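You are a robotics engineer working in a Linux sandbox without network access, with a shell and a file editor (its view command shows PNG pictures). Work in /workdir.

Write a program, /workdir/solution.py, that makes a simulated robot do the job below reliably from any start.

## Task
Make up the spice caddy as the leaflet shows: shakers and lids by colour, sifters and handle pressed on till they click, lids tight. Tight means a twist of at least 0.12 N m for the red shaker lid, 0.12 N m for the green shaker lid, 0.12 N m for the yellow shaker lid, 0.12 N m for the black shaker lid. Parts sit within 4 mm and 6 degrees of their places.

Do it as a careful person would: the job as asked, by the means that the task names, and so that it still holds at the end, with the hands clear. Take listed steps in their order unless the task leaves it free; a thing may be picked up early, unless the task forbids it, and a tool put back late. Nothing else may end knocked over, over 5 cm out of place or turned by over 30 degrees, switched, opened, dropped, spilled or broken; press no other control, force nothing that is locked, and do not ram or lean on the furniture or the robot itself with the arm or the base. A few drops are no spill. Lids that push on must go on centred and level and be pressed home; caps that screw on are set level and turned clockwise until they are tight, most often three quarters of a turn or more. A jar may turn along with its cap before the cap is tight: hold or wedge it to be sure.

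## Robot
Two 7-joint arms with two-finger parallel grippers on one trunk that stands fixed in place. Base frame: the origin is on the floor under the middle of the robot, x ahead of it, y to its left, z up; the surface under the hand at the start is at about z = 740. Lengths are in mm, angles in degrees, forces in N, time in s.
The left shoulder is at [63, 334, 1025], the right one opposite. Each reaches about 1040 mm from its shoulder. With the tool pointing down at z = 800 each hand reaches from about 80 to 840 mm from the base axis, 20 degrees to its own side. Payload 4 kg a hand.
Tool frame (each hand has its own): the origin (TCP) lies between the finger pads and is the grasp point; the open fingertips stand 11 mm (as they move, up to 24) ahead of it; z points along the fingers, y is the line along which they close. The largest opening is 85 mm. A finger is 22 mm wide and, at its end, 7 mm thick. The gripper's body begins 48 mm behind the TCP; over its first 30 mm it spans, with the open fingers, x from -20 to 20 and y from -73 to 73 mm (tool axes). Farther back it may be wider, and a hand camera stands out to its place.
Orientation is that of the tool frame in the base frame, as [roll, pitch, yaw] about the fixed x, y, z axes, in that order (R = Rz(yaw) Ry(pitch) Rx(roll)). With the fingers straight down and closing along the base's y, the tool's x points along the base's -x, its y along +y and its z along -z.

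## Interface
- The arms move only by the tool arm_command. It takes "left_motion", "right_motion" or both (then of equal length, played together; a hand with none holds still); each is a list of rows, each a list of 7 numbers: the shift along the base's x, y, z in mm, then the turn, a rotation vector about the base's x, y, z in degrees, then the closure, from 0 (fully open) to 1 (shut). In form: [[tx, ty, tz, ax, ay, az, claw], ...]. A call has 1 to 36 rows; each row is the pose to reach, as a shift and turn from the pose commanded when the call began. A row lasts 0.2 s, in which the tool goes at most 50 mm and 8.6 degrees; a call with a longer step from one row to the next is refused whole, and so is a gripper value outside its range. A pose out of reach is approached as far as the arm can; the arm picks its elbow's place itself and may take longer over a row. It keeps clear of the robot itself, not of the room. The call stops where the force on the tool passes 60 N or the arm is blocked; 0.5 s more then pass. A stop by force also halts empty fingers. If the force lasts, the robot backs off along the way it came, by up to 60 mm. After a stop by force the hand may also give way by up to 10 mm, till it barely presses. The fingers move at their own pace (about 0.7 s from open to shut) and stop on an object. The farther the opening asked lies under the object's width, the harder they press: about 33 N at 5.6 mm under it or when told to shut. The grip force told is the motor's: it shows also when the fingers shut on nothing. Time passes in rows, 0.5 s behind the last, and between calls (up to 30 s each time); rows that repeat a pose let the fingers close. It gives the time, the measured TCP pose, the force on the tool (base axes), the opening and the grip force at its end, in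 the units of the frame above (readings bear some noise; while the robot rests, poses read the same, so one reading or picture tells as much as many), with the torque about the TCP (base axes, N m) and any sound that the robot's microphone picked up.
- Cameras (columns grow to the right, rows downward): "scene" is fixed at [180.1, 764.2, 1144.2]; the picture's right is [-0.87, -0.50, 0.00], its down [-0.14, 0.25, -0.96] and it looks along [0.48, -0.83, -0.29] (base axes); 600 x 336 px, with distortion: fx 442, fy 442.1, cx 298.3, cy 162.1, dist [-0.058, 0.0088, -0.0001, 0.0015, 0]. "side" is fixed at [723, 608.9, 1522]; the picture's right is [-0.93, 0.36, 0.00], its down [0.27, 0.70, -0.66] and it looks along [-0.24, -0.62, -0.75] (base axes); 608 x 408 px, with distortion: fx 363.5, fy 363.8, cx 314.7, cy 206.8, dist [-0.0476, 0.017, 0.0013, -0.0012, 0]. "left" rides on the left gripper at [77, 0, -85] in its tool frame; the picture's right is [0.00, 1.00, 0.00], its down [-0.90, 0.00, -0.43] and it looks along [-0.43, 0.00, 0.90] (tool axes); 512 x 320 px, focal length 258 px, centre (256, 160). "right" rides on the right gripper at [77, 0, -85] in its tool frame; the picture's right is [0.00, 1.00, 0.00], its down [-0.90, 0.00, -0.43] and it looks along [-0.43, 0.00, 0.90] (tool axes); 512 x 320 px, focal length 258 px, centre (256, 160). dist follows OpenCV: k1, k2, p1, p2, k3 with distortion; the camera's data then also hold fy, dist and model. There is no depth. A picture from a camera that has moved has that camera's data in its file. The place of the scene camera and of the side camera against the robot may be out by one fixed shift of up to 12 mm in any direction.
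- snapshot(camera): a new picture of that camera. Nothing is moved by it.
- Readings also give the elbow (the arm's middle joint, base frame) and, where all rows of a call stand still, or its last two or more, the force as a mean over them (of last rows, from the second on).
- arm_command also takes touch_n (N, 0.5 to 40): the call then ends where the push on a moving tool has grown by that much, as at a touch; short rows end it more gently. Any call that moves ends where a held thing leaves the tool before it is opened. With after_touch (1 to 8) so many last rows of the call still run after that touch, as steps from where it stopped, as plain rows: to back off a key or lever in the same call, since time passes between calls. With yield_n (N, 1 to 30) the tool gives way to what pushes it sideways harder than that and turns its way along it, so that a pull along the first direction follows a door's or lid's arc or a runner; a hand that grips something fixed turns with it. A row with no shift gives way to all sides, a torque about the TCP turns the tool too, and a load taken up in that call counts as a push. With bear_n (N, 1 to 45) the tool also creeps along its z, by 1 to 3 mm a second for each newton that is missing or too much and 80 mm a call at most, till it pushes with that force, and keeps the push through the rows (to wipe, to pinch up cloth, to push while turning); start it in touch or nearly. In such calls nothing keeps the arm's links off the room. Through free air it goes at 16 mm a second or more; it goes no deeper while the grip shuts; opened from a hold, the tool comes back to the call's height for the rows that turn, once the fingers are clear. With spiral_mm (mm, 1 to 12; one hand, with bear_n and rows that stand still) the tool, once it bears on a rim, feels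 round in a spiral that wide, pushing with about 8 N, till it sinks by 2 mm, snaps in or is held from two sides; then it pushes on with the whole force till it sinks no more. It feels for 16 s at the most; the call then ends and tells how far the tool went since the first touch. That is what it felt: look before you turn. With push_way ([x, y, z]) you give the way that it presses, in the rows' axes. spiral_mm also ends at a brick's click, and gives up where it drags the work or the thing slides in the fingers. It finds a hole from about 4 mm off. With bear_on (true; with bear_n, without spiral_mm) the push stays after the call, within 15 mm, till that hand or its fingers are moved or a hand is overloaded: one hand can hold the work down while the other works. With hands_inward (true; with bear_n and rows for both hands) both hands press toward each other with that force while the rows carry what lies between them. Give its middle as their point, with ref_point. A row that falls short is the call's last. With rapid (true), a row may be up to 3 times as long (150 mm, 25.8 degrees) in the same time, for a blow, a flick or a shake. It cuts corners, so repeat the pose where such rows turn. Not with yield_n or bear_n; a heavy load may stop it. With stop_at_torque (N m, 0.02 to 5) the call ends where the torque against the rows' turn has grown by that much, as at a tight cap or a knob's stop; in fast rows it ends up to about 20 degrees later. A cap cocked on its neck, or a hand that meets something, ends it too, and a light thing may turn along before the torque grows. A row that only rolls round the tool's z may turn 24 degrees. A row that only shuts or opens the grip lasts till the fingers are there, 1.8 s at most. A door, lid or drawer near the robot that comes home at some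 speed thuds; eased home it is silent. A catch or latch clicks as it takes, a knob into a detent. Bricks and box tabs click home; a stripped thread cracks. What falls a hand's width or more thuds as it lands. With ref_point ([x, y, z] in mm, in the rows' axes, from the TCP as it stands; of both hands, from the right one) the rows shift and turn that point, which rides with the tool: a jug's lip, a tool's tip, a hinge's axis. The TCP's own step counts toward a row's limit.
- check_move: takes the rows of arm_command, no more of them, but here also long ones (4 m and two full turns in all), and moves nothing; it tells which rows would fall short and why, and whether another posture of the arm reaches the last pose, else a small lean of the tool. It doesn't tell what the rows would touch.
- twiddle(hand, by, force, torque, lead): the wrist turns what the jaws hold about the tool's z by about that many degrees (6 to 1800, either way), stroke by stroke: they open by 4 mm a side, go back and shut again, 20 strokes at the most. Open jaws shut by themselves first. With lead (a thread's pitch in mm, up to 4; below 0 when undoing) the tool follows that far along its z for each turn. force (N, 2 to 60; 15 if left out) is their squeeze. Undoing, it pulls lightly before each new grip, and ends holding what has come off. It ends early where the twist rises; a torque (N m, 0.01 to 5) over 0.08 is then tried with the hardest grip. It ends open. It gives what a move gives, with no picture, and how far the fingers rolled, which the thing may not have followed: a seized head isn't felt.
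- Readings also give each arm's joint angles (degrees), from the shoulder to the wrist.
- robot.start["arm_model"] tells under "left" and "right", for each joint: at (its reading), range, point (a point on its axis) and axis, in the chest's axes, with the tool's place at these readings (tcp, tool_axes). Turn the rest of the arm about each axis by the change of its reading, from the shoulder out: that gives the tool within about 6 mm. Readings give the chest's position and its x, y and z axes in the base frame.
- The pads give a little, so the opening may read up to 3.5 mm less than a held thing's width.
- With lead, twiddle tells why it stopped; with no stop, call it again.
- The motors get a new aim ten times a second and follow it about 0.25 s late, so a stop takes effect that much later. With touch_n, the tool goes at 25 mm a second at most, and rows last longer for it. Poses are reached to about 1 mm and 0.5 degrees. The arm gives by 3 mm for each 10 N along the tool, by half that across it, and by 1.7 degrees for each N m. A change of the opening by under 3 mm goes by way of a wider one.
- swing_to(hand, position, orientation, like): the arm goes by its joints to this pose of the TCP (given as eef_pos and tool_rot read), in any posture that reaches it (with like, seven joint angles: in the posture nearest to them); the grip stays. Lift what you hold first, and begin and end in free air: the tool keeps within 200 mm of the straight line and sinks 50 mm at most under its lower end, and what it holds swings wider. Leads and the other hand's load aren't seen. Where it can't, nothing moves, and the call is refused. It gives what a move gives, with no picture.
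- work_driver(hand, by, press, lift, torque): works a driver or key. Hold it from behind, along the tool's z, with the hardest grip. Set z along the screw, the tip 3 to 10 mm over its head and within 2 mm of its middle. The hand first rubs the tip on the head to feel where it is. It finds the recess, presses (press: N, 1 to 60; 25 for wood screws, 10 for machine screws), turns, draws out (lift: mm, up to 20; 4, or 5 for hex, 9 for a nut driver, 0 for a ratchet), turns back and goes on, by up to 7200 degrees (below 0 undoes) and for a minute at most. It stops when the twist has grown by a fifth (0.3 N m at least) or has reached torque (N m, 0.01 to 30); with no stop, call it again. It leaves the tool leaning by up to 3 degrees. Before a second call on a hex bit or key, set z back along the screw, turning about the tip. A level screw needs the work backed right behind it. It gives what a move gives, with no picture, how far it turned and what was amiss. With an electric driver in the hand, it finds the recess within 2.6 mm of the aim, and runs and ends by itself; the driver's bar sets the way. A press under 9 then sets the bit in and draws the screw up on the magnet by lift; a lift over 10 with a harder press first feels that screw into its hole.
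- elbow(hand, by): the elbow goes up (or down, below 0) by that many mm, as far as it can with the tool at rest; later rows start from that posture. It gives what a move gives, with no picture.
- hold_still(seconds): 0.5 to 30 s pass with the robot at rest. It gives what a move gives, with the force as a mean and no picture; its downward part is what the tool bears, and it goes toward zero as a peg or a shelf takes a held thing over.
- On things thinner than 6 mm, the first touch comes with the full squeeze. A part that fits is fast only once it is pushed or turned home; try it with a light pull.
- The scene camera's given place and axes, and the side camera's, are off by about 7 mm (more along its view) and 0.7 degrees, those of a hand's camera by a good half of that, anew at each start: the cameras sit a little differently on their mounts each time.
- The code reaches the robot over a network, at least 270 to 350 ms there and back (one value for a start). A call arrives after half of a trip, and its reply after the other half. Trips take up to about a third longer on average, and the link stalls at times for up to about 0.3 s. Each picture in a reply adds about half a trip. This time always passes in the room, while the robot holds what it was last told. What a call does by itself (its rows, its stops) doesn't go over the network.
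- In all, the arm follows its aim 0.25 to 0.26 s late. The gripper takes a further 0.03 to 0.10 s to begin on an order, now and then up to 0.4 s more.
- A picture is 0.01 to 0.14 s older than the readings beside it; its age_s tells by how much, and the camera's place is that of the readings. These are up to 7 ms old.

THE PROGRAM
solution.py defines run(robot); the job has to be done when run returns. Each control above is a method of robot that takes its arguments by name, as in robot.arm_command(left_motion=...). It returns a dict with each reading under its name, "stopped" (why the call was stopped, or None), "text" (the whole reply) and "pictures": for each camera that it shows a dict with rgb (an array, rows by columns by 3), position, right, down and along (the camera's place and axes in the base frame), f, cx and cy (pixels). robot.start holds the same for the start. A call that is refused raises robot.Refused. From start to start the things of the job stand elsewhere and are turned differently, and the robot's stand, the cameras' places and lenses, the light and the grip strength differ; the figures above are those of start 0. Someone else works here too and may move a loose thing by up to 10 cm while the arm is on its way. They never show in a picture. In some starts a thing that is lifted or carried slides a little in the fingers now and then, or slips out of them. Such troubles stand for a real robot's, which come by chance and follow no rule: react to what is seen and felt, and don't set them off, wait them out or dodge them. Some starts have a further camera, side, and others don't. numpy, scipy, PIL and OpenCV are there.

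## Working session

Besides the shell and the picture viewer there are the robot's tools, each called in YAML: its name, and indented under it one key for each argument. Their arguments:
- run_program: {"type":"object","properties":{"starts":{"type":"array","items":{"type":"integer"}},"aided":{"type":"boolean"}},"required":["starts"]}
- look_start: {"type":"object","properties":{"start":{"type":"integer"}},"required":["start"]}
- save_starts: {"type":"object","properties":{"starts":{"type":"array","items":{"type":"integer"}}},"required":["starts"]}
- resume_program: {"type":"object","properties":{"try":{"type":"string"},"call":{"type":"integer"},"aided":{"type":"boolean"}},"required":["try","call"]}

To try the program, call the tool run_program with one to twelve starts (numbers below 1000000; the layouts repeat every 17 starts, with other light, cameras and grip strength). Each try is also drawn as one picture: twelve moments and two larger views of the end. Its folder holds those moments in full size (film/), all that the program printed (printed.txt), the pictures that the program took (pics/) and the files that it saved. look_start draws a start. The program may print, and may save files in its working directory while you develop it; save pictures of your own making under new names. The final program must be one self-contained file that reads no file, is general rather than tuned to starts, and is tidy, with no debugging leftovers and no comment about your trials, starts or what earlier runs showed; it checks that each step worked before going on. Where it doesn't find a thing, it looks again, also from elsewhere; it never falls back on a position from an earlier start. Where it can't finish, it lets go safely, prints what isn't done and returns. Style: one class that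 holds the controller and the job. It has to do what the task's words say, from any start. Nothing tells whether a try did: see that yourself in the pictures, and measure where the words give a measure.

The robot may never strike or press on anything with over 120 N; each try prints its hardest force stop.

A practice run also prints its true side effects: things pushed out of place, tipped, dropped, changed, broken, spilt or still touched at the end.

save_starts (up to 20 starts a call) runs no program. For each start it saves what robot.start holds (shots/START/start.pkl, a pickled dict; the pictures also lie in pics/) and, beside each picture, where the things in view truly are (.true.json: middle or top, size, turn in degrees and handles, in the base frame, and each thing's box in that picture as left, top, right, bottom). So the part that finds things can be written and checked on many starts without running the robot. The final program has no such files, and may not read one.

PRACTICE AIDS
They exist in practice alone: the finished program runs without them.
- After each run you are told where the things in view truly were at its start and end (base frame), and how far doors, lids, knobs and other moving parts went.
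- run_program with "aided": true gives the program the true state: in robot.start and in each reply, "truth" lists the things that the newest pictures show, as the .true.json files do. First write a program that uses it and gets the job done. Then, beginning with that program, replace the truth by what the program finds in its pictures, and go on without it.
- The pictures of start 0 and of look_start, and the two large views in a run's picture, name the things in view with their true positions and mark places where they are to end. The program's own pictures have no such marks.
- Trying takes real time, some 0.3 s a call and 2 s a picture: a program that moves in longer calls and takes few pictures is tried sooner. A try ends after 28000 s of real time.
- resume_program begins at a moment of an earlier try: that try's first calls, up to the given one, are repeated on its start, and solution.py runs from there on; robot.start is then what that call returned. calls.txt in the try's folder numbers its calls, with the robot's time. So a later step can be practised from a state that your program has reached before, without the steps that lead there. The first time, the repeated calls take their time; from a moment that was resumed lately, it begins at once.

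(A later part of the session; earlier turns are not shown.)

run_program:
  starts: [100,101,102,103,104,105,106,107,108,109,110,111]

```text
start 100: the program ran to its end; ended at 893 s after 328 calls; force stops 0; side effects: none; picture: runs/020_start100/film.png
truly, at the start (base frame, mm): spice caddy middle [604.0, 10.0, 757.0], turned -99.0 degrees; paprika shaker middle [640.0, 207.0, 788.0], turned 56.0 degrees; oregano shaker middle [473.0, 248.0, 784.0], turned -35.0 degrees; garlic shaker middle [555.0, 209.0, 788.0], turned -89.0 degrees; pepper shaker middle [655.0, 322.0, 788.0], turned -63.0 degrees; white sifter middle [550.0, -180.0, 749.0], turned 90.0 degrees; red shaker lid middle [635.0, -302.0, 756.0], turned 90.0 degrees; white sifter middle [550.0, -240.0, 749.0], turned 90.0 degrees; green shaker lid middle [663.0, -225.0, 756.0], turned -96.0 degrees; white sifter middle [550.0, -300.0, 749.0], turned 90.0 degrees; yellow shaker lid middle [658.0, -389.0, 756.0], turned -120.0 degrees; white sifter middle [561.0, -355.0, 749.0], turned -99.0 degrees; black shaker lid middle [756.0, -243.0, 752.0], turned -46.0 degrees; caddy handle middle [595.0, -415.0, 819.0], turned 90.0 degrees; lid tray middle [595.0, -300.0, 754.0], turned -90.0 degrees; shaker tray middle [604.0, 256.0, 746.0], turned -91.0 degrees
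truly, at the end (base frame, mm): spice caddy middle [526.0, 14.0, 757.0], turned -107.0 degrees; paprika shaker middle [494.0, 72.0, 792.0], turned 73.0 degrees; oregano shaker middle [469.0, -18.0, 792.0], turned -17.0 degrees; garlic shaker middle [584.0, 46.0, 792.0], turned 162.0 degrees; pepper shaker middle [557.0, -43.0, 792.0], turned -18.0 degrees; white sifter middle [557.0, -43.0, 834.0], turned 103.0 degrees; red shaker lid middle [494.0, 72.0, 831.0], turned 57.0 degrees; white sifter middle [494.0, 72.0, 834.0], turned 14.0 degrees; green shaker lid middle [469.0, -18.0, 831.0], turned -69.0 degrees; white sifter middle [469.0, -18.0, 834.0], turned 163.0 degrees; yellow shaker lid middle [584.0, 46.0, 831.0], turned 42.0 degrees; white sifter middle [584.0, 46.0, 834.0], turned -42.0 degrees; black shaker lid middle [557.0, -43.0, 831.0], turned 57.0 degrees; caddy handle middle [526.0, 14.0, 826.0], turned 131.0 degrees; lid tray middle [595.0, -300.0, 754.0], turned -90.0 degrees; shaker tray middle [604.0, 256.0, 746.0], turned -91.0 degrees
setback in bring_caddy_near (the caddy has moved)

start 101: the program ran to its end; ended at 1196 s after 417 calls; force stops 0; side effects: none; picture: runs/020_start101/film.png
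truly, at the start (base frame, mm): spice caddy middle [571.0, 108.0, 757.0], turned 140.0 degrees; paprika shaker middle [660.0, 283.0, 788.0], turned 2.0 degrees; oregano shaker middle [548.0, 371.0, 788.0], turned -92.0 degrees; garlic shaker middle [547.0, 302.0, 788.0], turned -88.0 degrees; pepper shaker middle [629.0, 367.0, 788.0], turned -64.0 degrees; white sifter middle [550.0, -80.0, 749.0], turned 90.0 degrees; red shaker lid middle [635.0, -202.0, 756.0], turned 90.0 degrees; white sifter middle [550.0, -140.0, 749.0], turned 90.0 degrees; green shaker lid middle [623.0, -75.0, 756.0], turned 27.0 degrees; white sifter middle [550.0, -200.0, 749.0], turned 90.0 degrees; yellow shaker lid middle [635.0, -262.0, 756.0], turned 90.0 degrees; white sifter middle [550.0, -260.0, 749.0], turned 90.0 degrees; black shaker lid middle [739.0, -161.0, 752.0], turned 75.0 degrees; caddy handle middle [567.0, -344.0, 762.0], turned 25.0 degrees; shaker tray middle [595.0, 350.0, 746.0], turned -90.0 degrees; lid tray middle [595.0, -200.0, 754.0], turned -90.0 degrees
truly, at the end (base frame, mm): spice caddy middle [453.0, 107.0, 757.0], turned 139.0 degrees; paprika shaker middle [519.0, 112.0, 792.0], turned -41.0 degrees; oregano shaker middle [449.0, 171.0, 792.0], turned -131.0 degrees; garlic shaker middle [458.0, 42.0, 792.0], turned -42.0 degrees; pepper shaker middle [388.0, 102.0, 792.0], turned -133.0 degrees; white sifter middle [388.0, 102.0, 834.0], turned 152.0 degrees; red shaker lid middle [519.0, 112.0, 831.0], turned -176.0 degrees; white sifter middle [458.0, 42.0, 834.0], turned 139.0 degrees; green shaker lid middle [449.0, 171.0, 831.0], turned -91.0 degrees; white sifter middle [449.0, 171.0, 834.0], turned 125.0 degrees; yellow shaker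 lid middle [458.0, 42.0, 831.0], turned 168.0 degrees; white sifter middle [519.0, 112.0, 834.0], turned -176.0 degrees; black shaker lid middle [388.0, 102.0, 831.0], turned 77.0 degrees; caddy handle middle [453.0, 107.0, 826.0], turned 39.0 degrees; shaker tray middle [595.0, 350.0, 746.0], turned -90.0 degrees; lid tray middle [595.0, -200.0, 754.0], turned -90.0 degrees
setback in install shaker green (the left hand stopped in row 9 (left hand): the held thing left the tool; the commanded pose is now the measured one)

start 102: the program ran to its end; ended at 943 s after 325 calls; force stops 0; side effects: none; picture: runs/020_start102/film.png
truly, at the start (base frame, mm): spice caddy middle [655.0, -46.0, 757.0], turned -85.0 degrees; paprika shaker middle [687.0, 126.0, 788.0], turned -116.0 degrees; oregano shaker middle [604.0, 231.0, 788.0], turned -91.0 degrees; garlic shaker middle [507.0, 224.0, 784.0], turned 86.0 degrees; pepper shaker middle [713.0, 365.0, 784.0], turned -168.0 degrees; white sifter middle [467.0, -159.0, 745.0], turned 53.0 degrees; red shaker lid middle [685.0, -352.0, 756.0], turned 90.0 degrees; white sifter middle [504.0, -276.0, 745.0], turned 70.0 degrees; green shaker lid middle [685.0, -232.0, 756.0], turned 90.0 degrees; white sifter middle [600.0, -350.0, 749.0], turned 90.0 degrees; yellow shaker lid middle [685.0, -412.0, 756.0], turned 90.0 degrees; white sifter middle [600.0, -410.0, 749.0], turned 90.0 degrees; black shaker lid middle [685.0, -292.0, 756.0], turned 90.0 degrees; caddy handle middle [645.0, -465.0, 819.0], turned 90.0 degrees; shaker tray middle [654.0, 186.0, 746.0], turned -87.0 degrees; lid tray middle [645.0, -350.0, 754.0], turned -90.0 degrees
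truly, at the end (base frame, mm): spice caddy middle [399.0, -6.0, 757.0], turned -86.0 degrees; paprika shaker middle [350.0, 37.0, 792.0], turned -177.0 degrees; oregano shaker middle [356.0, -56.0, 792.0], turned -87.0 degrees; garlic shaker middle [441.0, 43.0, 792.0], turned 2.0 degrees; pepper shaker middle [448.0, -48.0, 792.0], turned 2.0 degrees; white sifter middle [441.0, 43.0, 834.0], turned -35.0 degrees; red shaker lid middle [350.0, 37.0, 831.0], turned 108.0 degrees; white sifter middle [356.0, -56.0, 834.0], turned 118.0 degrees; green shaker lid middle [356.0, -56.0, 831.0], turned 62.0 degrees; white sifter middle [350.0, 37.0, 834.0], turned 108.0 degrees; yellow shaker lid middle [441.0, 43.0, 831.0], turned 122.0 degrees; white sifter middle [448.0, -48.0, 834.0], turned 124.0 degrees; black shaker lid middle [448.0, -48.0, 831.0], turned -163.0 degrees; caddy handle middle [399.0, -6.0, 826.0], turned 178.0 degrees; lid tray middle [645.0, -350.0, 754.0], turned -90.0 degrees

start 103: the program ran to its end; ended at 935 s after 328 calls; force stops 0; side effects: none; picture: runs/020_start103/film.png
truly, at the start (base frame, mm): spice caddy middle [602.0, -39.0, 757.0], turned 84.0 degrees; paprika shaker middle [645.0, 149.0, 788.0], turned -85.0 degrees; oregano shaker middle [569.0, 264.0, 788.0], turned -75.0 degrees; garlic shaker middle [567.0, 171.0, 788.0], turned -18.0 degrees; pepper shaker middle [735.0, 357.0, 784.0], turned -136.0 degrees; white sifter middle [570.0, -214.0, 749.0], turned 144.0 degrees; red shaker lid middle [635.0, -352.0, 756.0], turned 90.0 degrees; white sifter middle [456.0, -317.0, 745.0], turned 12.0 degrees; green shaker lid middle [635.0, -232.0, 756.0], turned 90.0 degrees; white sifter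 middle [572.0, -359.0, 749.0], turned 140.0 degrees; yellow shaker lid middle [650.0, -430.0, 756.0], turned -92.0 degrees; white sifter middle [538.0, -446.0, 749.0], turned 176.0 degrees; black shaker lid middle [635.0, -292.0, 756.0], turned 90.0 degrees; caddy handle middle [595.0, -465.0, 819.0], turned 90.0 degrees; shaker tray middle [595.0, 195.0, 746.0], turned -88.0 degrees; lid tray middle [595.0, -350.0, 754.0], turned -90.0 degrees
truly, at the end (base frame, mm): spice caddy middle [453.0, -40.0, 757.0], turned 81.0 degrees; paprika shaker middle [492.0, -92.0, 792.0], turned -10.0 degrees; oregano shaker middle [506.0, -2.0, 792.0], turned -101.0 degrees; garlic shaker middle [400.0, -77.0, 792.0], turned -9.0 degrees; pepper shaker middle [414.0, 13.0, 792.0], turned 171.0 degrees; white sifter middle [400.0, -77.0, 834.0], turned 91.0 degrees; red shaker lid middle [492.0, -92.0, 831.0], turned -130.0 degrees; green shaker lid middle [506.0, -2.0, 831.0], turned -56.0 degrees; white sifter middle [492.0, -92.0, 834.0], turned -125.0 degrees; yellow shaker lid middle [400.0, -77.0, 831.0], turned -40.0 degrees; white sifter middle [414.0, 13.0, 834.0], turned 122.0 degrees; black shaker lid middle [414.0, 13.0, 831.0], turned 66.0 degrees; caddy handle middle [453.0, -40.0, 826.0], turned 142.0 degrees; lid tray middle [595.0, -350.0, 754.0], turned -90.0 degrees; shaker tray middle [595.0, 195.0, 746.0], turned -88.0 degrees

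start 104: the program ran to its end; ended at 956 s after 342 calls; force stops 0; side effects: none; picture: runs/020_start104/film.png
truly, at the start (base frame, mm): spice caddy middle [654.0, 76.0, 757.0], turned -90.0 degrees; paprika shaker middle [691.0, 294.0, 788.0], turned -119.0 degrees; oregano shaker middle [607.0, 402.0, 788.0], turned -89.0 degrees; garlic shaker middle [482.0, 306.0, 784.0], turned 125.0 degrees; pepper shaker middle [672.0, 429.0, 788.0], turned 104.0 degrees; white sifter middle [502.0, -56.0, 745.0], turned -99.0 degrees; red shaker lid middle [688.0, -207.0, 756.0], turned 91.0 degrees; white sifter middle [522.0, -146.0, 745.0], turned -136.0 degrees; green shaker lid middle [710.0, -77.0, 756.0], turned 143.0 degrees; white sifter middle [533.0, -226.0, 745.0], turned 115.0 degrees; yellow shaker lid middle [710.0, -315.0, 756.0], turned -121.0 degrees; white sifter middle [604.0, -266.0, 749.0], turned 91.0 degrees; black shaker lid middle [688.0, -147.0, 756.0], turned 91.0 degrees; caddy handle middle [608.0, -393.0, 758.0], turned 69.0 degrees; lid tray middle [648.0, -206.0, 754.0], turned -89.0 degrees; shaker tray middle [659.0, 358.0, 746.0], turned -85.0 degrees
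truly, at the end (base frame, mm): spice caddy middle [456.0, 107.0, 757.0], turned -94.0 degrees; paprika shaker middle [413.0, 156.0, 792.0], turned -96.0 degrees; oregano shaker middle [407.0, 65.0, 792.0], turned -94.0 degrees; garlic shaker middle [504.0, 150.0, 792.0], turned -4.0 degrees; pepper shaker middle [498.0, 58.0, 792.0], turned 176.0 degrees; white sifter middle [413.0, 156.0, 834.0], turned -104.0 degrees; red shaker lid middle [413.0, 156.0, 831.0], turned 9.0 degrees; white sifter middle [504.0, 150.0, 834.0], turned -5.0 degrees; green shaker lid middle [407.0, 65.0, 831.0], turned 168.0 degrees; white sifter middle [498.0, 58.0, 834.0], turned -145.0 degrees; yellow shaker lid middle [504.0, 150.0, 831.0], turned -5.0 degrees; white sifter middle [407.0, 65.0, 834.0], turned 131.0 degrees; black shaker lid middle [498.0, 58.0, 831.0], turned -169.0 degrees; caddy handle middle [456.0, 107.0, 826.0], turned -6.0 degrees; shaker tray middle [659.0, 358.0, 746.0], turned -85.0 degrees; lid tray middle [648.0, -206.0, 754.0], turned -89.0 degrees

start 105: the program ran to its end; ended at 1085 s after 376 calls; force stops 0; side effects: none; picture: runs/020_start105/film.png
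truly, at the start (base frame, mm): spice caddy middle [705.0, 5.0, 757.0], turned -74.0 degrees; paprika shaker middle [761.0, 204.0, 788.0], turned -84.0 degrees; oregano shaker middle [660.0, 294.0, 788.0], turned -91.0 degrees; garlic shaker middle [663.0, 215.0, 788.0], turned -105.0 degrees; pepper shaker middle [767.0, 277.0, 788.0], turned -145.0 degrees; white sifter middle [530.0, -165.0, 745.0], turned -108.0 degrees; red shaker lid middle [735.0, -302.0, 756.0], turned 90.0 degrees; white sifter middle [672.0, -209.0, 749.0], turned -91.0 degrees; green shaker lid middle [735.0, -182.0, 756.0], turned 90.0 degrees; white sifter middle [650.0, -300.0, 749.0], turned 90.0 degrees; yellow shaker lid middle [735.0, -362.0, 756.0], turned 90.0 degrees; white sifter middle [569.0, -354.0, 745.0], turned -5.0 degrees; black shaker lid middle [735.0, -242.0, 756.0], turned 90.0 degrees; caddy handle middle [708.0, -443.0, 757.0], turned 93.0 degrees; lid tray middle [695.0, -300.0, 754.0], turned -90.0 degrees; shaker tray middle [711.0, 249.0, 746.0], turned -87.0 degrees
truly, at the end (base frame, mm): spice caddy middle [527.0, -4.0, 757.0], turned -75.0 degrees; paprika shaker middle [471.0, 29.0, 792.0], turned -77.0 degrees; oregano shaker middle [495.0, -61.0, 792.0], turned 15.0 degrees; garlic shaker middle [560.0, 53.0, 792.0], turned -167.0 degrees; pepper shaker middle [584.0, -36.0, 792.0], turned 13.0 degrees; white sifter middle [584.0, -36.0, 834.0], turned -20.0 degrees; red shaker lid middle [471.0, 29.0, 831.0], turned 33.0 degrees; white sifter middle [560.0, 53.0, 834.0], turned -168.0 degrees; green shaker lid middle [495.0, -61.0, 831.0], turned 75.0 degrees; white sifter middle [495.0, -61.0, 834.0], turned 135.0 degrees; yellow shaker lid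 middle [560.0, 53.0, 831.0], turned 28.0 degrees; white sifter middle [471.0, 29.0, 834.0], turned -20.0 degrees; black shaker lid middle [584.0, -36.0, 831.0], turned -152.0 degrees; caddy handle middle [527.0, -4.0, 826.0], turned -110.0 degrees; lid tray middle [695.0, -300.0, 754.0], turned -90.0 degrees; shaker tray middle [711.0, 249.0, 746.0], turned -87.0 degrees
setback in install handle (the left hand stopped in row 7 (left hand): the held thing left the tool; the commanded pose is now the measured one)

start 106: the program ran to its end; ended at 966 s after 337 calls; force stops 0; side effects: none; picture: runs/020_start106/film.png
truly, at the start (base frame, mm): spice caddy middle [699.0, 66.0, 757.0], turned -90.0 degrees; paprika shaker middle [734.0, 328.0, 788.0], turned -51.0 degrees; oregano shaker middle [533.0, 410.0, 784.0], turned -129.0 degrees; garlic shaker middle [658.0, 294.0, 788.0], turned -84.0 degrees; pepper shaker middle [758.0, 417.0, 788.0], turned 94.0 degrees; white sifter middle [650.0, -80.0, 749.0], turned 90.0 degrees; red shaker lid middle [735.0, -202.0, 756.0], turned 90.0 degrees; white sifter middle [574.0, -108.0, 745.0], turned -74.0 degrees; green shaker lid middle [735.0, -82.0, 756.0], turned 90.0 degrees; white sifter middle [650.0, -200.0, 749.0], turned 90.0 degrees; yellow shaker lid middle [735.0, -262.0, 756.0], turned 90.0 degrees; white sifter middle [555.0, -203.0, 745.0], turned 107.0 degrees; black shaker lid middle [735.0, -142.0, 756.0], turned 90.0 degrees; caddy handle middle [779.0, -326.0, 764.0], turned -86.0 degrees; shaker tray middle [702.0, 345.0, 746.0], turned -86.0 degrees; lid tray middle [695.0, -200.0, 754.0], turned -90.0 degrees
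truly, at the end (base frame, mm): spice caddy middle [474.0, 66.0, 757.0], turned -90.0 degrees; paprika shaker middle [429.0, 113.0, 792.0], turned -91.0 degrees; oregano shaker middle [428.0, 20.0, 792.0], turned 179.0 degrees; garlic shaker middle [520.0, 112.0, 792.0], turned 177.0 degrees; pepper shaker middle [520.0, 19.0, 792.0], turned 179.0 degrees; white sifter middle [520.0, 19.0, 834.0], turned 103.0 degrees; red shaker lid middle [429.0, 112.0, 831.0], turned 29.0 degrees; white sifter middle [520.0, 112.0, 834.0], turned -137.0 degrees; green shaker lid middle [428.0, 20.0, 831.0], turned 103.0 degrees; white sifter middle [428.0, 20.0, 834.0], turned 118.0 degrees; yellow shaker lid middle [520.0, 112.0, 831.0], turned -3.0 degrees; white sifter middle [429.0, 112.0, 834.0], turned 76.0 degrees; black shaker lid middle [520.0, 19.0, 831.0], turned 179.0 degrees; caddy handle middle [474.0, 66.0, 826.0], turned -167.0 degrees; shaker tray middle [702.0, 345.0, 746.0], turned -86.0 degrees; lid tray middle [695.0, -200.0, 754.0], turned -90.0 degrees

start 107: the program ran to its end; ended at 905 s after 329 calls; force stops 0; side effects: none; picture: runs/020_start107/film.png
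truly, at the start (base frame, mm): spice caddy middle [690.0, 122.0, 757.0], turned 72.0 degrees; paprika shaker middle [770.0, 346.0, 788.0], turned -76.0 degrees; oregano shaker middle [532.0, 429.0, 784.0], turned 26.0 degrees; garlic shaker middle [553.0, 334.0, 784.0], turned -49.0 degrees; pepper shaker middle [750.0, 438.0, 788.0], turned -132.0 degrees; white sifter middle [573.0, -34.0, 745.0], turned -23.0 degrees; red shaker lid middle [732.0, -194.0, 756.0], turned 90.0 degrees; white sifter middle [671.0, -114.0, 749.0], turned -159.0 degrees; green shaker lid middle [732.0, -74.0, 756.0], turned 90.0 degrees; white sifter middle [546.0, -163.0, 745.0], turned 98.0 degrees; yellow shaker lid middle [732.0, -254.0, 756.0], turned 90.0 degrees; white sifter middle [571.0, -262.0, 745.0], turned -150.0 degrees; black shaker lid middle [732.0, -134.0, 756.0], turned 90.0 degrees; caddy handle middle [692.0, -307.0, 819.0], turned 90.0 degrees; lid tray middle [692.0, -192.0, 754.0], turned -90.0 degrees
truly, at the end (base frame, mm): spice caddy middle [452.0, 109.0, 757.0], turned 62.0 degrees; paprika shaker middle [472.0, 47.0, 792.0], turned 62.0 degrees; oregano shaker middle [514.0, 129.0, 792.0], turned -29.0 degrees; garlic shaker middle [390.0, 89.0, 792.0], turned -118.0 degrees; pepper shaker middle [431.0, 171.0, 792.0], turned 151.0 degrees; white sifter middle [472.0, 47.0, 834.0], turned 53.0 degrees; red shaker lid middle [472.0, 47.0, 831.0], turned 138.0 degrees; white sifter middle [390.0, 89.0, 834.0], turned -157.0 degrees; green shaker lid middle [514.0, 129.0, 831.0], turned 151.0 degrees; white sifter middle [514.0, 129.0, 834.0], turned -142.0 degrees; yellow shaker lid middle [390.0, 89.0, 831.0], turned -178.0 degrees; white sifter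 middle [431.0, 171.0, 834.0], turned 166.0 degrees; black shaker lid middle [431.0, 171.0, 831.0], turned 31.0 degrees; caddy handle middle [452.0, 109.0, 826.0], turned 94.0 degrees; lid tray middle [692.0, -192.0, 754.0], turned -90.0 degrees; shaker tray middle [722.0, 374.0, 746.0], turned -96.0 degrees

start 108: the program ran to its end; ended at 906 s after 324 calls; force stops 0; side effects: none; picture: runs/020_start108/film.png
truly, at the start (base frame, mm): spice caddy middle [694.0, 20.0, 757.0], turned -99.0 degrees; paprika shaker middle [723.0, 219.0, 788.0], turned 142.0 degrees; oregano shaker middle [533.0, 364.0, 784.0], turned -64.0 degrees; garlic shaker middle [537.0, 170.0, 784.0], turned 88.0 degrees; pepper shaker middle [802.0, 412.0, 784.0], turned -12.0 degrees; white sifter middle [676.0, -189.0, 749.0], turned 93.0 degrees; red shaker lid middle [767.0, -307.0, 756.0], turned 93.0 degrees; white sifter middle [559.0, -209.0, 745.0], turned 30.0 degrees; green shaker lid middle [761.0, -187.0, 756.0], turned 93.0 degrees; white sifter middle [581.0, -301.0, 745.0], turned 171.0 degrees; yellow shaker lid middle [770.0, -367.0, 756.0], turned 93.0 degrees; white sifter middle [574.0, -365.0, 745.0], turned -11.0 degrees; black shaker lid middle [764.0, -247.0, 756.0], turned 93.0 degrees; caddy handle middle [733.0, -421.0, 819.0], turned 93.0 degrees; shaker tray middle [695.0, 250.0, 746.0], turned -90.0 degrees; lid tray middle [727.0, -307.0, 754.0], turned -87.0 degrees
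truly, at the end (base frame, mm): spice caddy middle [541.0, -1.0, 757.0], turned -111.0 degrees; paprika shaker middle [514.0, 58.0, 792.0], turned 158.0 degrees; oregano shaker middle [483.0, -29.0, 792.0], turned -111.0 degrees; garlic shaker middle [600.0, 26.0, 792.0], turned -23.0 degrees; pepper shaker middle [568.0, -60.0, 792.0], turned 66.0 degrees; white sifter middle [568.0, -60.0, 834.0], turned 84.0 degrees; red shaker lid middle [514.0, 58.0, 831.0], turned -5.0 degrees; white sifter middle [514.0, 58.0, 834.0], turned -22.0 degrees; green shaker lid middle [483.0, -29.0, 831.0], turned 44.0 degrees; white sifter middle [483.0, -29.0, 834.0], turned 159.0 degrees; yellow shaker lid middle [600.0, 26.0, 831.0], turned -62.0 degrees; white sifter middle [600.0, 26.0, 834.0], turned -90.0 degrees; black shaker lid middle [568.0, -60.0, 831.0], turned -171.0 degrees; caddy handle middle [541.0, -1.0, 826.0], turned 171.0 degrees; lid tray middle [727.0, -307.0, 754.0], turned -87.0 degrees; shaker tray middle [695.0, 250.0, 746.0], turned -90.0 degrees

start 109: the program ran to its end; ended at 972 s after 349 calls; force stops 0; side effects: none; picture: runs/020_start109/film.png
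truly, at the start (base frame, mm): spice caddy middle [728.0, -10.0, 757.0], turned 89.0 degrees; paprika shaker middle [753.0, 204.0, 788.0], turned 86.0 degrees; oregano shaker middle [678.0, 404.0, 784.0], turned 140.0 degrees; garlic shaker middle [647.0, 202.0, 788.0], turned -88.0 degrees; pepper shaker middle [852.0, 395.0, 784.0], turned 163.0 degrees; white sifter middle [533.0, -168.0, 745.0], turned -121.0 degrees; red shaker lid middle [744.0, -296.0, 756.0], turned 90.0 degrees; white sifter middle [659.0, -235.0, 749.0], turned 90.0 degrees; green shaker lid middle [744.0, -176.0, 756.0], turned 90.0 degrees; white sifter middle [551.0, -280.0, 745.0], turned 179.0 degrees; yellow shaker lid middle [744.0, -356.0, 756.0], turned 90.0 degrees; white sifter middle [549.0, -349.0, 745.0], turned 140.0 degrees; black shaker lid middle [744.0, -236.0, 756.0], turned 90.0 degrees; caddy handle middle [705.0, -410.0, 819.0], turned 90.0 degrees; lid tray middle [704.0, -295.0, 754.0], turned -90.0 degrees; shaker tray middle [695.0, 250.0, 746.0], turned -90.0 degrees
truly, at the end (base frame, mm): spice caddy middle [538.0, 8.0, 757.0], turned 80.0 degrees; paprika shaker middle [576.0, -45.0, 792.0], turned 170.0 degrees; oregano shaker middle [591.0, 47.0, 792.0], turned -11.0 degrees; garlic shaker middle [485.0, -31.0, 792.0], turned -100.0 degrees; pepper shaker middle [500.0, 61.0, 792.0], turned 79.0 degrees; white sifter middle [591.0, 47.0, 834.0], turned 154.0 degrees; red shaker lid middle [576.0, -45.0, 831.0], turned 143.0 degrees; white sifter middle [576.0, -45.0, 834.0], turned 171.0 degrees; green shaker lid middle [591.0, 47.0, 831.0], turned -55.0 degrees; white sifter middle [485.0, -31.0, 834.0], turned -146.0 degrees; yellow shaker lid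 middle [485.0, -31.0, 831.0], turned -160.0 degrees; white sifter middle [500.0, 61.0, 834.0], turned 99.0 degrees; black shaker lid middle [500.0, 61.0, 831.0], turned 36.0 degrees; caddy handle middle [538.0, 8.0, 826.0], turned 167.0 degrees; lid tray middle [704.0, -294.0, 754.0], turned -90.0 degrees; shaker tray middle [695.0, 250.0, 746.0], turned -90.0 degrees

start 110: the program ran to its end; ended at 986 s after 340 calls; force stops 0; side effects: none; picture: runs/020_start110/film.png
truly, at the start (base frame, mm): spice caddy middle [596.0, 157.0, 757.0], turned -90.0 degrees; paprika shaker middle [619.0, 432.0, 788.0], turned -137.0 degrees; oregano shaker middle [532.0, 529.0, 784.0], turned 81.0 degrees; garlic shaker middle [572.0, 347.0, 788.0], turned 137.0 degrees; pepper shaker middle [742.0, 497.0, 784.0], turned 140.0 degrees; white sifter middle [550.0, -30.0, 749.0], turned 90.0 degrees; red shaker lid middle [635.0, -152.0, 756.0], turned 90.0 degrees; white sifter middle [550.0, -90.0, 749.0], turned 90.0 degrees; green shaker lid middle [635.0, -32.0, 756.0], turned 90.0 degrees; white sifter middle [550.0, -150.0, 749.0], turned 90.0 degrees; yellow shaker lid middle [635.0, -212.0, 756.0], turned 90.0 degrees; white sifter middle [463.0, -227.0, 745.0], turned -96.0 degrees; black shaker lid middle [721.0, -110.0, 752.0], turned 138.0 degrees; caddy handle middle [595.0, -265.0, 819.0], turned 90.0 degrees; lid tray middle [595.0, -150.0, 754.0], turned -90.0 degrees; shaker tray middle [595.0, 400.0, 746.0], turned -90.0 degrees
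truly, at the end (base frame, mm): spice caddy middle [417.0, 146.0, 757.0], turned -92.0 degrees; paprika shaker middle [374.0, 194.0, 792.0], turned 177.0 degrees; oregano shaker middle [370.0, 102.0, 792.0], turned 87.0 degrees; garlic shaker middle [465.0, 191.0, 792.0], turned 87.0 degrees; pepper shaker middle [461.0, 99.0, 792.0], turned 178.0 degrees; white sifter middle [374.0, 194.0, 834.0], turned -3.0 degrees; red shaker lid middle [374.0, 194.0, 831.0], turned 9.0 degrees; white sifter middle [370.0, 102.0, 834.0], turned 87.0 degrees; green shaker lid middle [370.0, 102.0, 831.0], turned 72.0 degrees; white sifter middle [465.0, 191.0, 834.0], turned -137.0 degrees; yellow shaker lid middle [465.0, 191.0, 831.0], turned -50.0 degrees; white sifter middle [461.0, 99.0, 834.0], turned 12.0 degrees; black shaker lid middle [461.0, 99.0, 831.0], turned -117.0 degrees; caddy handle middle [417.0, 146.0, 826.0], turned 92.0 degrees; shaker tray middle [595.0, 400.0, 746.0], turned -90.0 degrees; lid tray middle [595.0, -150.0, 754.0], turned -90.0 degrees

start 111: the program ran to its end; ended at 939 s after 343 calls; force stops 0; side effects: none; picture: runs/020_start111/film.png
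truly, at the start (base frame, mm): spice caddy middle [647.0, 29.0, 757.0], turned -94.0 degrees; paprika shaker middle [692.0, 262.0, 788.0], turned 101.0 degrees; oregano shaker middle [618.0, 327.0, 788.0], turned -76.0 degrees; garlic shaker middle [597.0, 252.0, 788.0], turned -88.0 degrees; pepper shaker middle [811.0, 291.0, 784.0], turned -139.0 degrees; white sifter middle [469.0, -91.0, 745.0], turned 61.0 degrees; red shaker lid middle [685.0, -252.0, 756.0], turned 90.0 degrees; white sifter middle [502.0, -170.0, 745.0], turned 128.0 degrees; green shaker lid middle [685.0, -132.0, 756.0], turned 90.0 degrees; white sifter middle [529.0, -246.0, 745.0], turned -136.0 degrees; yellow shaker lid middle [685.0, -312.0, 756.0], turned 90.0 degrees; white sifter middle [600.0, -310.0, 749.0], turned 90.0 degrees; black shaker lid middle [685.0, -192.0, 756.0], turned 90.0 degrees; caddy handle middle [645.0, -365.0, 819.0], turned 90.0 degrees; lid tray middle [645.0, -250.0, 754.0], turned -90.0 degrees; shaker tray middle [645.0, 300.0, 746.0], turned -90.0 degrees
truly, at the end (base frame, mm): spice caddy middle [482.0, 68.0, 757.0], turned -102.0 degrees; paprika shaker middle [446.0, 123.0, 792.0], turned 77.0 degrees; oregano shaker middle [428.0, 32.0, 792.0], turned -12.0 degrees; garlic shaker middle [537.0, 104.0, 792.0], turned 167.0 degrees; pepper shaker middle [517.0, 13.0, 792.0], turned -14.0 degrees; white sifter middle [428.0, 32.0, 834.0], turned 64.0 degrees; red shaker lid middle [446.0, 123.0, 831.0], turned 0.0 degrees; white sifter middle [537.0, 104.0, 834.0], turned -112.0 degrees; green shaker lid middle [428.0, 32.0, 831.0], turned 48.0 degrees; white sifter middle [446.0, 123.0, 834.0], turned -164.0 degrees; yellow shaker lid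 middle [537.0, 104.0, 831.0], turned -60.0 degrees; white sifter middle [517.0, 13.0, 834.0], turned 107.0 degrees; black shaker lid middle [517.0, 13.0, 831.0], turned -130.0 degrees; caddy handle middle [482.0, 68.0, 826.0], turned -178.0 degrees; lid tray middle [645.0, -250.0, 754.0], turned -90.0 degrees; shaker tray middle [645.0, 300.0, 746.0], turned -90.0 degrees
```

```bash
cd /workdir; ls runs/020_start103 runs/020_start103/film; head -c 1500 runs/020_start103/calls.txt; echo; grep -c . runs/020_start103/calls.txt; grep -i "twiddle" runs/020_start103/calls.txt | cut -c1-300; grep -i -c "snap\b" runs/020_start103/calls.txt; cat runs/020_start103/printed.txt; ls runs/020_start103/pics | tail -50 | tr '\n' ' '
```

```text
runs/020_start103:
calls.txt
film
film.png
pics
printed.txt
solution.py

runs/020_start103/film:
00_0s.png
01_36s.png
02_65s.png
03_103s.png
04_146s.png
05_207s.png
06_265s.png
07_373s.png
08_466s.png
09_662s.png
10_793s.png
11_935s.png
1 6.0 s swing_to
2 9.5 s swing_to
3 13.0 s arm_command
4 15.1 s arm_command
5 17.5 s arm_command
6 18.0 s snapshot
7 20.8 s arm_command
8 21.2 s snapshot
9 24.1 s arm_command
10 24.5 s snapshot
11 27.1 s arm_command
12 27.5 s snapshot
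13 30.5 s arm_command
14 34.0 s arm_command
15 36.0 s arm_command
16 38.6 s arm_command
17 39.0 s snapshot
18 41.7 s arm_command
19 42.1 s snapshot
20 44.7 s arm_command
21 45.1 s snapshot
22 47.6 s arm_command
23 47.9 s snapshot
24 58.5 s arm_command
25 62.9 s arm_command
26 64.8 s arm_command
27 67.3 s arm_command
28 67.7 s snapshot
29 71.3 s arm_command
30 73.2 s arm_command
31 75.5 s arm_command
32 75.8 s snapshot
33 77.8 s arm_command
34 81.3 s arm_command
35 81.8 s snapshot
36 85.4 s arm_command
37 87.9 s arm_command
38 88.4 s snapshot
39 91.1 s arm_command
40 97.1 s arm_command
41 100.9 s arm_command
42 102.8 s arm_command
43 105.2 s arm_command
44 105.6 s snapshot
45 109.2 s arm_command
46 111.1 s arm_command
47 113.6 s arm_command
48 113.9 s snapshot
49 115.9 s arm_command
50 119.4 s arm_command
51 119.8 s snapshot
52 123.4 s arm_command
53 125.9 s arm_command
54 126.2 s snapshot
55 145.5 s arm_command
56 151.9 s arm_command
57 152.3 s snapshot
58 155.8 s arm_command
59 156.2 s snapshot
60 165.5 s arm_command
61 167.4 s arm_command
62 169.6 s arm_command
63 170.0 s snapshot
64 174.5 s arm_command
65 176.7 s arm_command
66 179.2 s arm_command
67 179.5 s snapshot
68 183.9 s arm_command
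69 185.7 s arm_command
70 189.5 s arm_command
71 192.
328
242 627.2 s twiddle
262 713.3 s twiddle
281 786.0 s twiddle
301 870.2 s twiddle
0
255_right.json 255_right.png 258_right.json 258_right.png 262_right.json 262_right.png 271_right.json 271_right.png 274_right.json 274_right.png 277_right.json 277_right.png 281_right.json 281_right.png 292_right.json 292_right.png 296_right.json 296_right.png 299_right.json 299_right.png 302_right.json 302_right.png 314_right.json 314_right.png 317_right.json 317_right.png 320_right.json 320_right.png 323_right.json 323_right.png 335_right.json 335_right.png 338_right.json 338_right.png 341_right.json 341_right.png 345_right.json 345_right.png 355_right.json 355_right.png 359_right.json 359_right.png 362_right.json 362_right.png 367_right.json 367_right.png 375_right.json 375_right.png 377_right.json 377_right.png 
```

View /workdir/runs/020_start103/film.png

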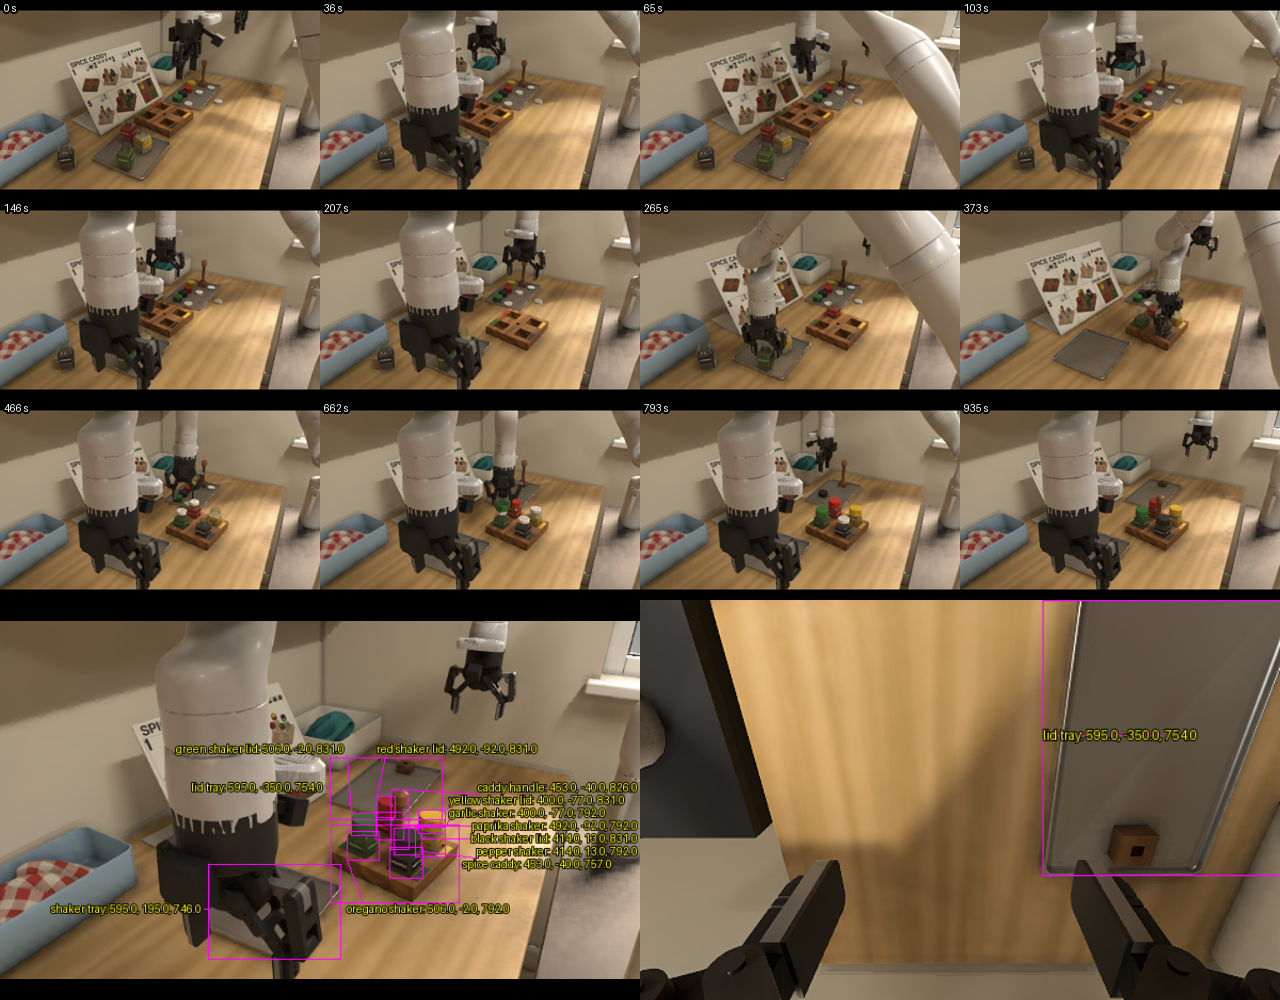

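```bash
cd /workdir && python3 - <<'EOF'
from PIL import Image
ims=[Image.open(f'runs/020_start103/pics/{n}_right.png') for n in (262,281,375,377)]
W,H=ims[0].size; s=Image.new('RGB',(2*W,2*H))
for i,m in enumerate(ims): s.paste(m,(i%2*W,i//2*H))
s.resize((int(2.5*W),int(2.5*H))).save('v/chk103.png')
ims=[]
import glob
for n in range(100,112):
    f=sorted(glob.glob(f'runs/020_start{n}/pics/*_right.png')+glob.glob(f'runs/020_start{n}/pics/*_left.png'),key=lambda p:int(p.split('/')[-1][:3]))[-1]
    ims.append(Image.open(f).crop((96,0,416,320)))
s=Image.new('RGB',(4*320,3*320))
for i,m in enumerate(ims): s.paste(m,(i%4*320,i//4*320))
s.save('v/ends.png')
EOF
for n in 100 101 102 103 104 105 106 107 108 109 110 111; do echo $n $(grep -c twiddle runs/020_start$n/calls.txt) $(cat runs/020_start$n/printed.txt | cut -c1-90); done; cmp solution.py runs/020_start103/solution.py && echo same
```

```text
100 4 setback in bring_caddy_near (the caddy has moved)
101 4 setback in install shaker green (the left hand stopped in row 9 (left hand): the held thin
102 4
103 4
104 4
105 4 setback in install handle (the left hand stopped in row 7 (left hand): the held thing left
106 4
107 4
108 4
109 4
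110 4
111 4
same
```

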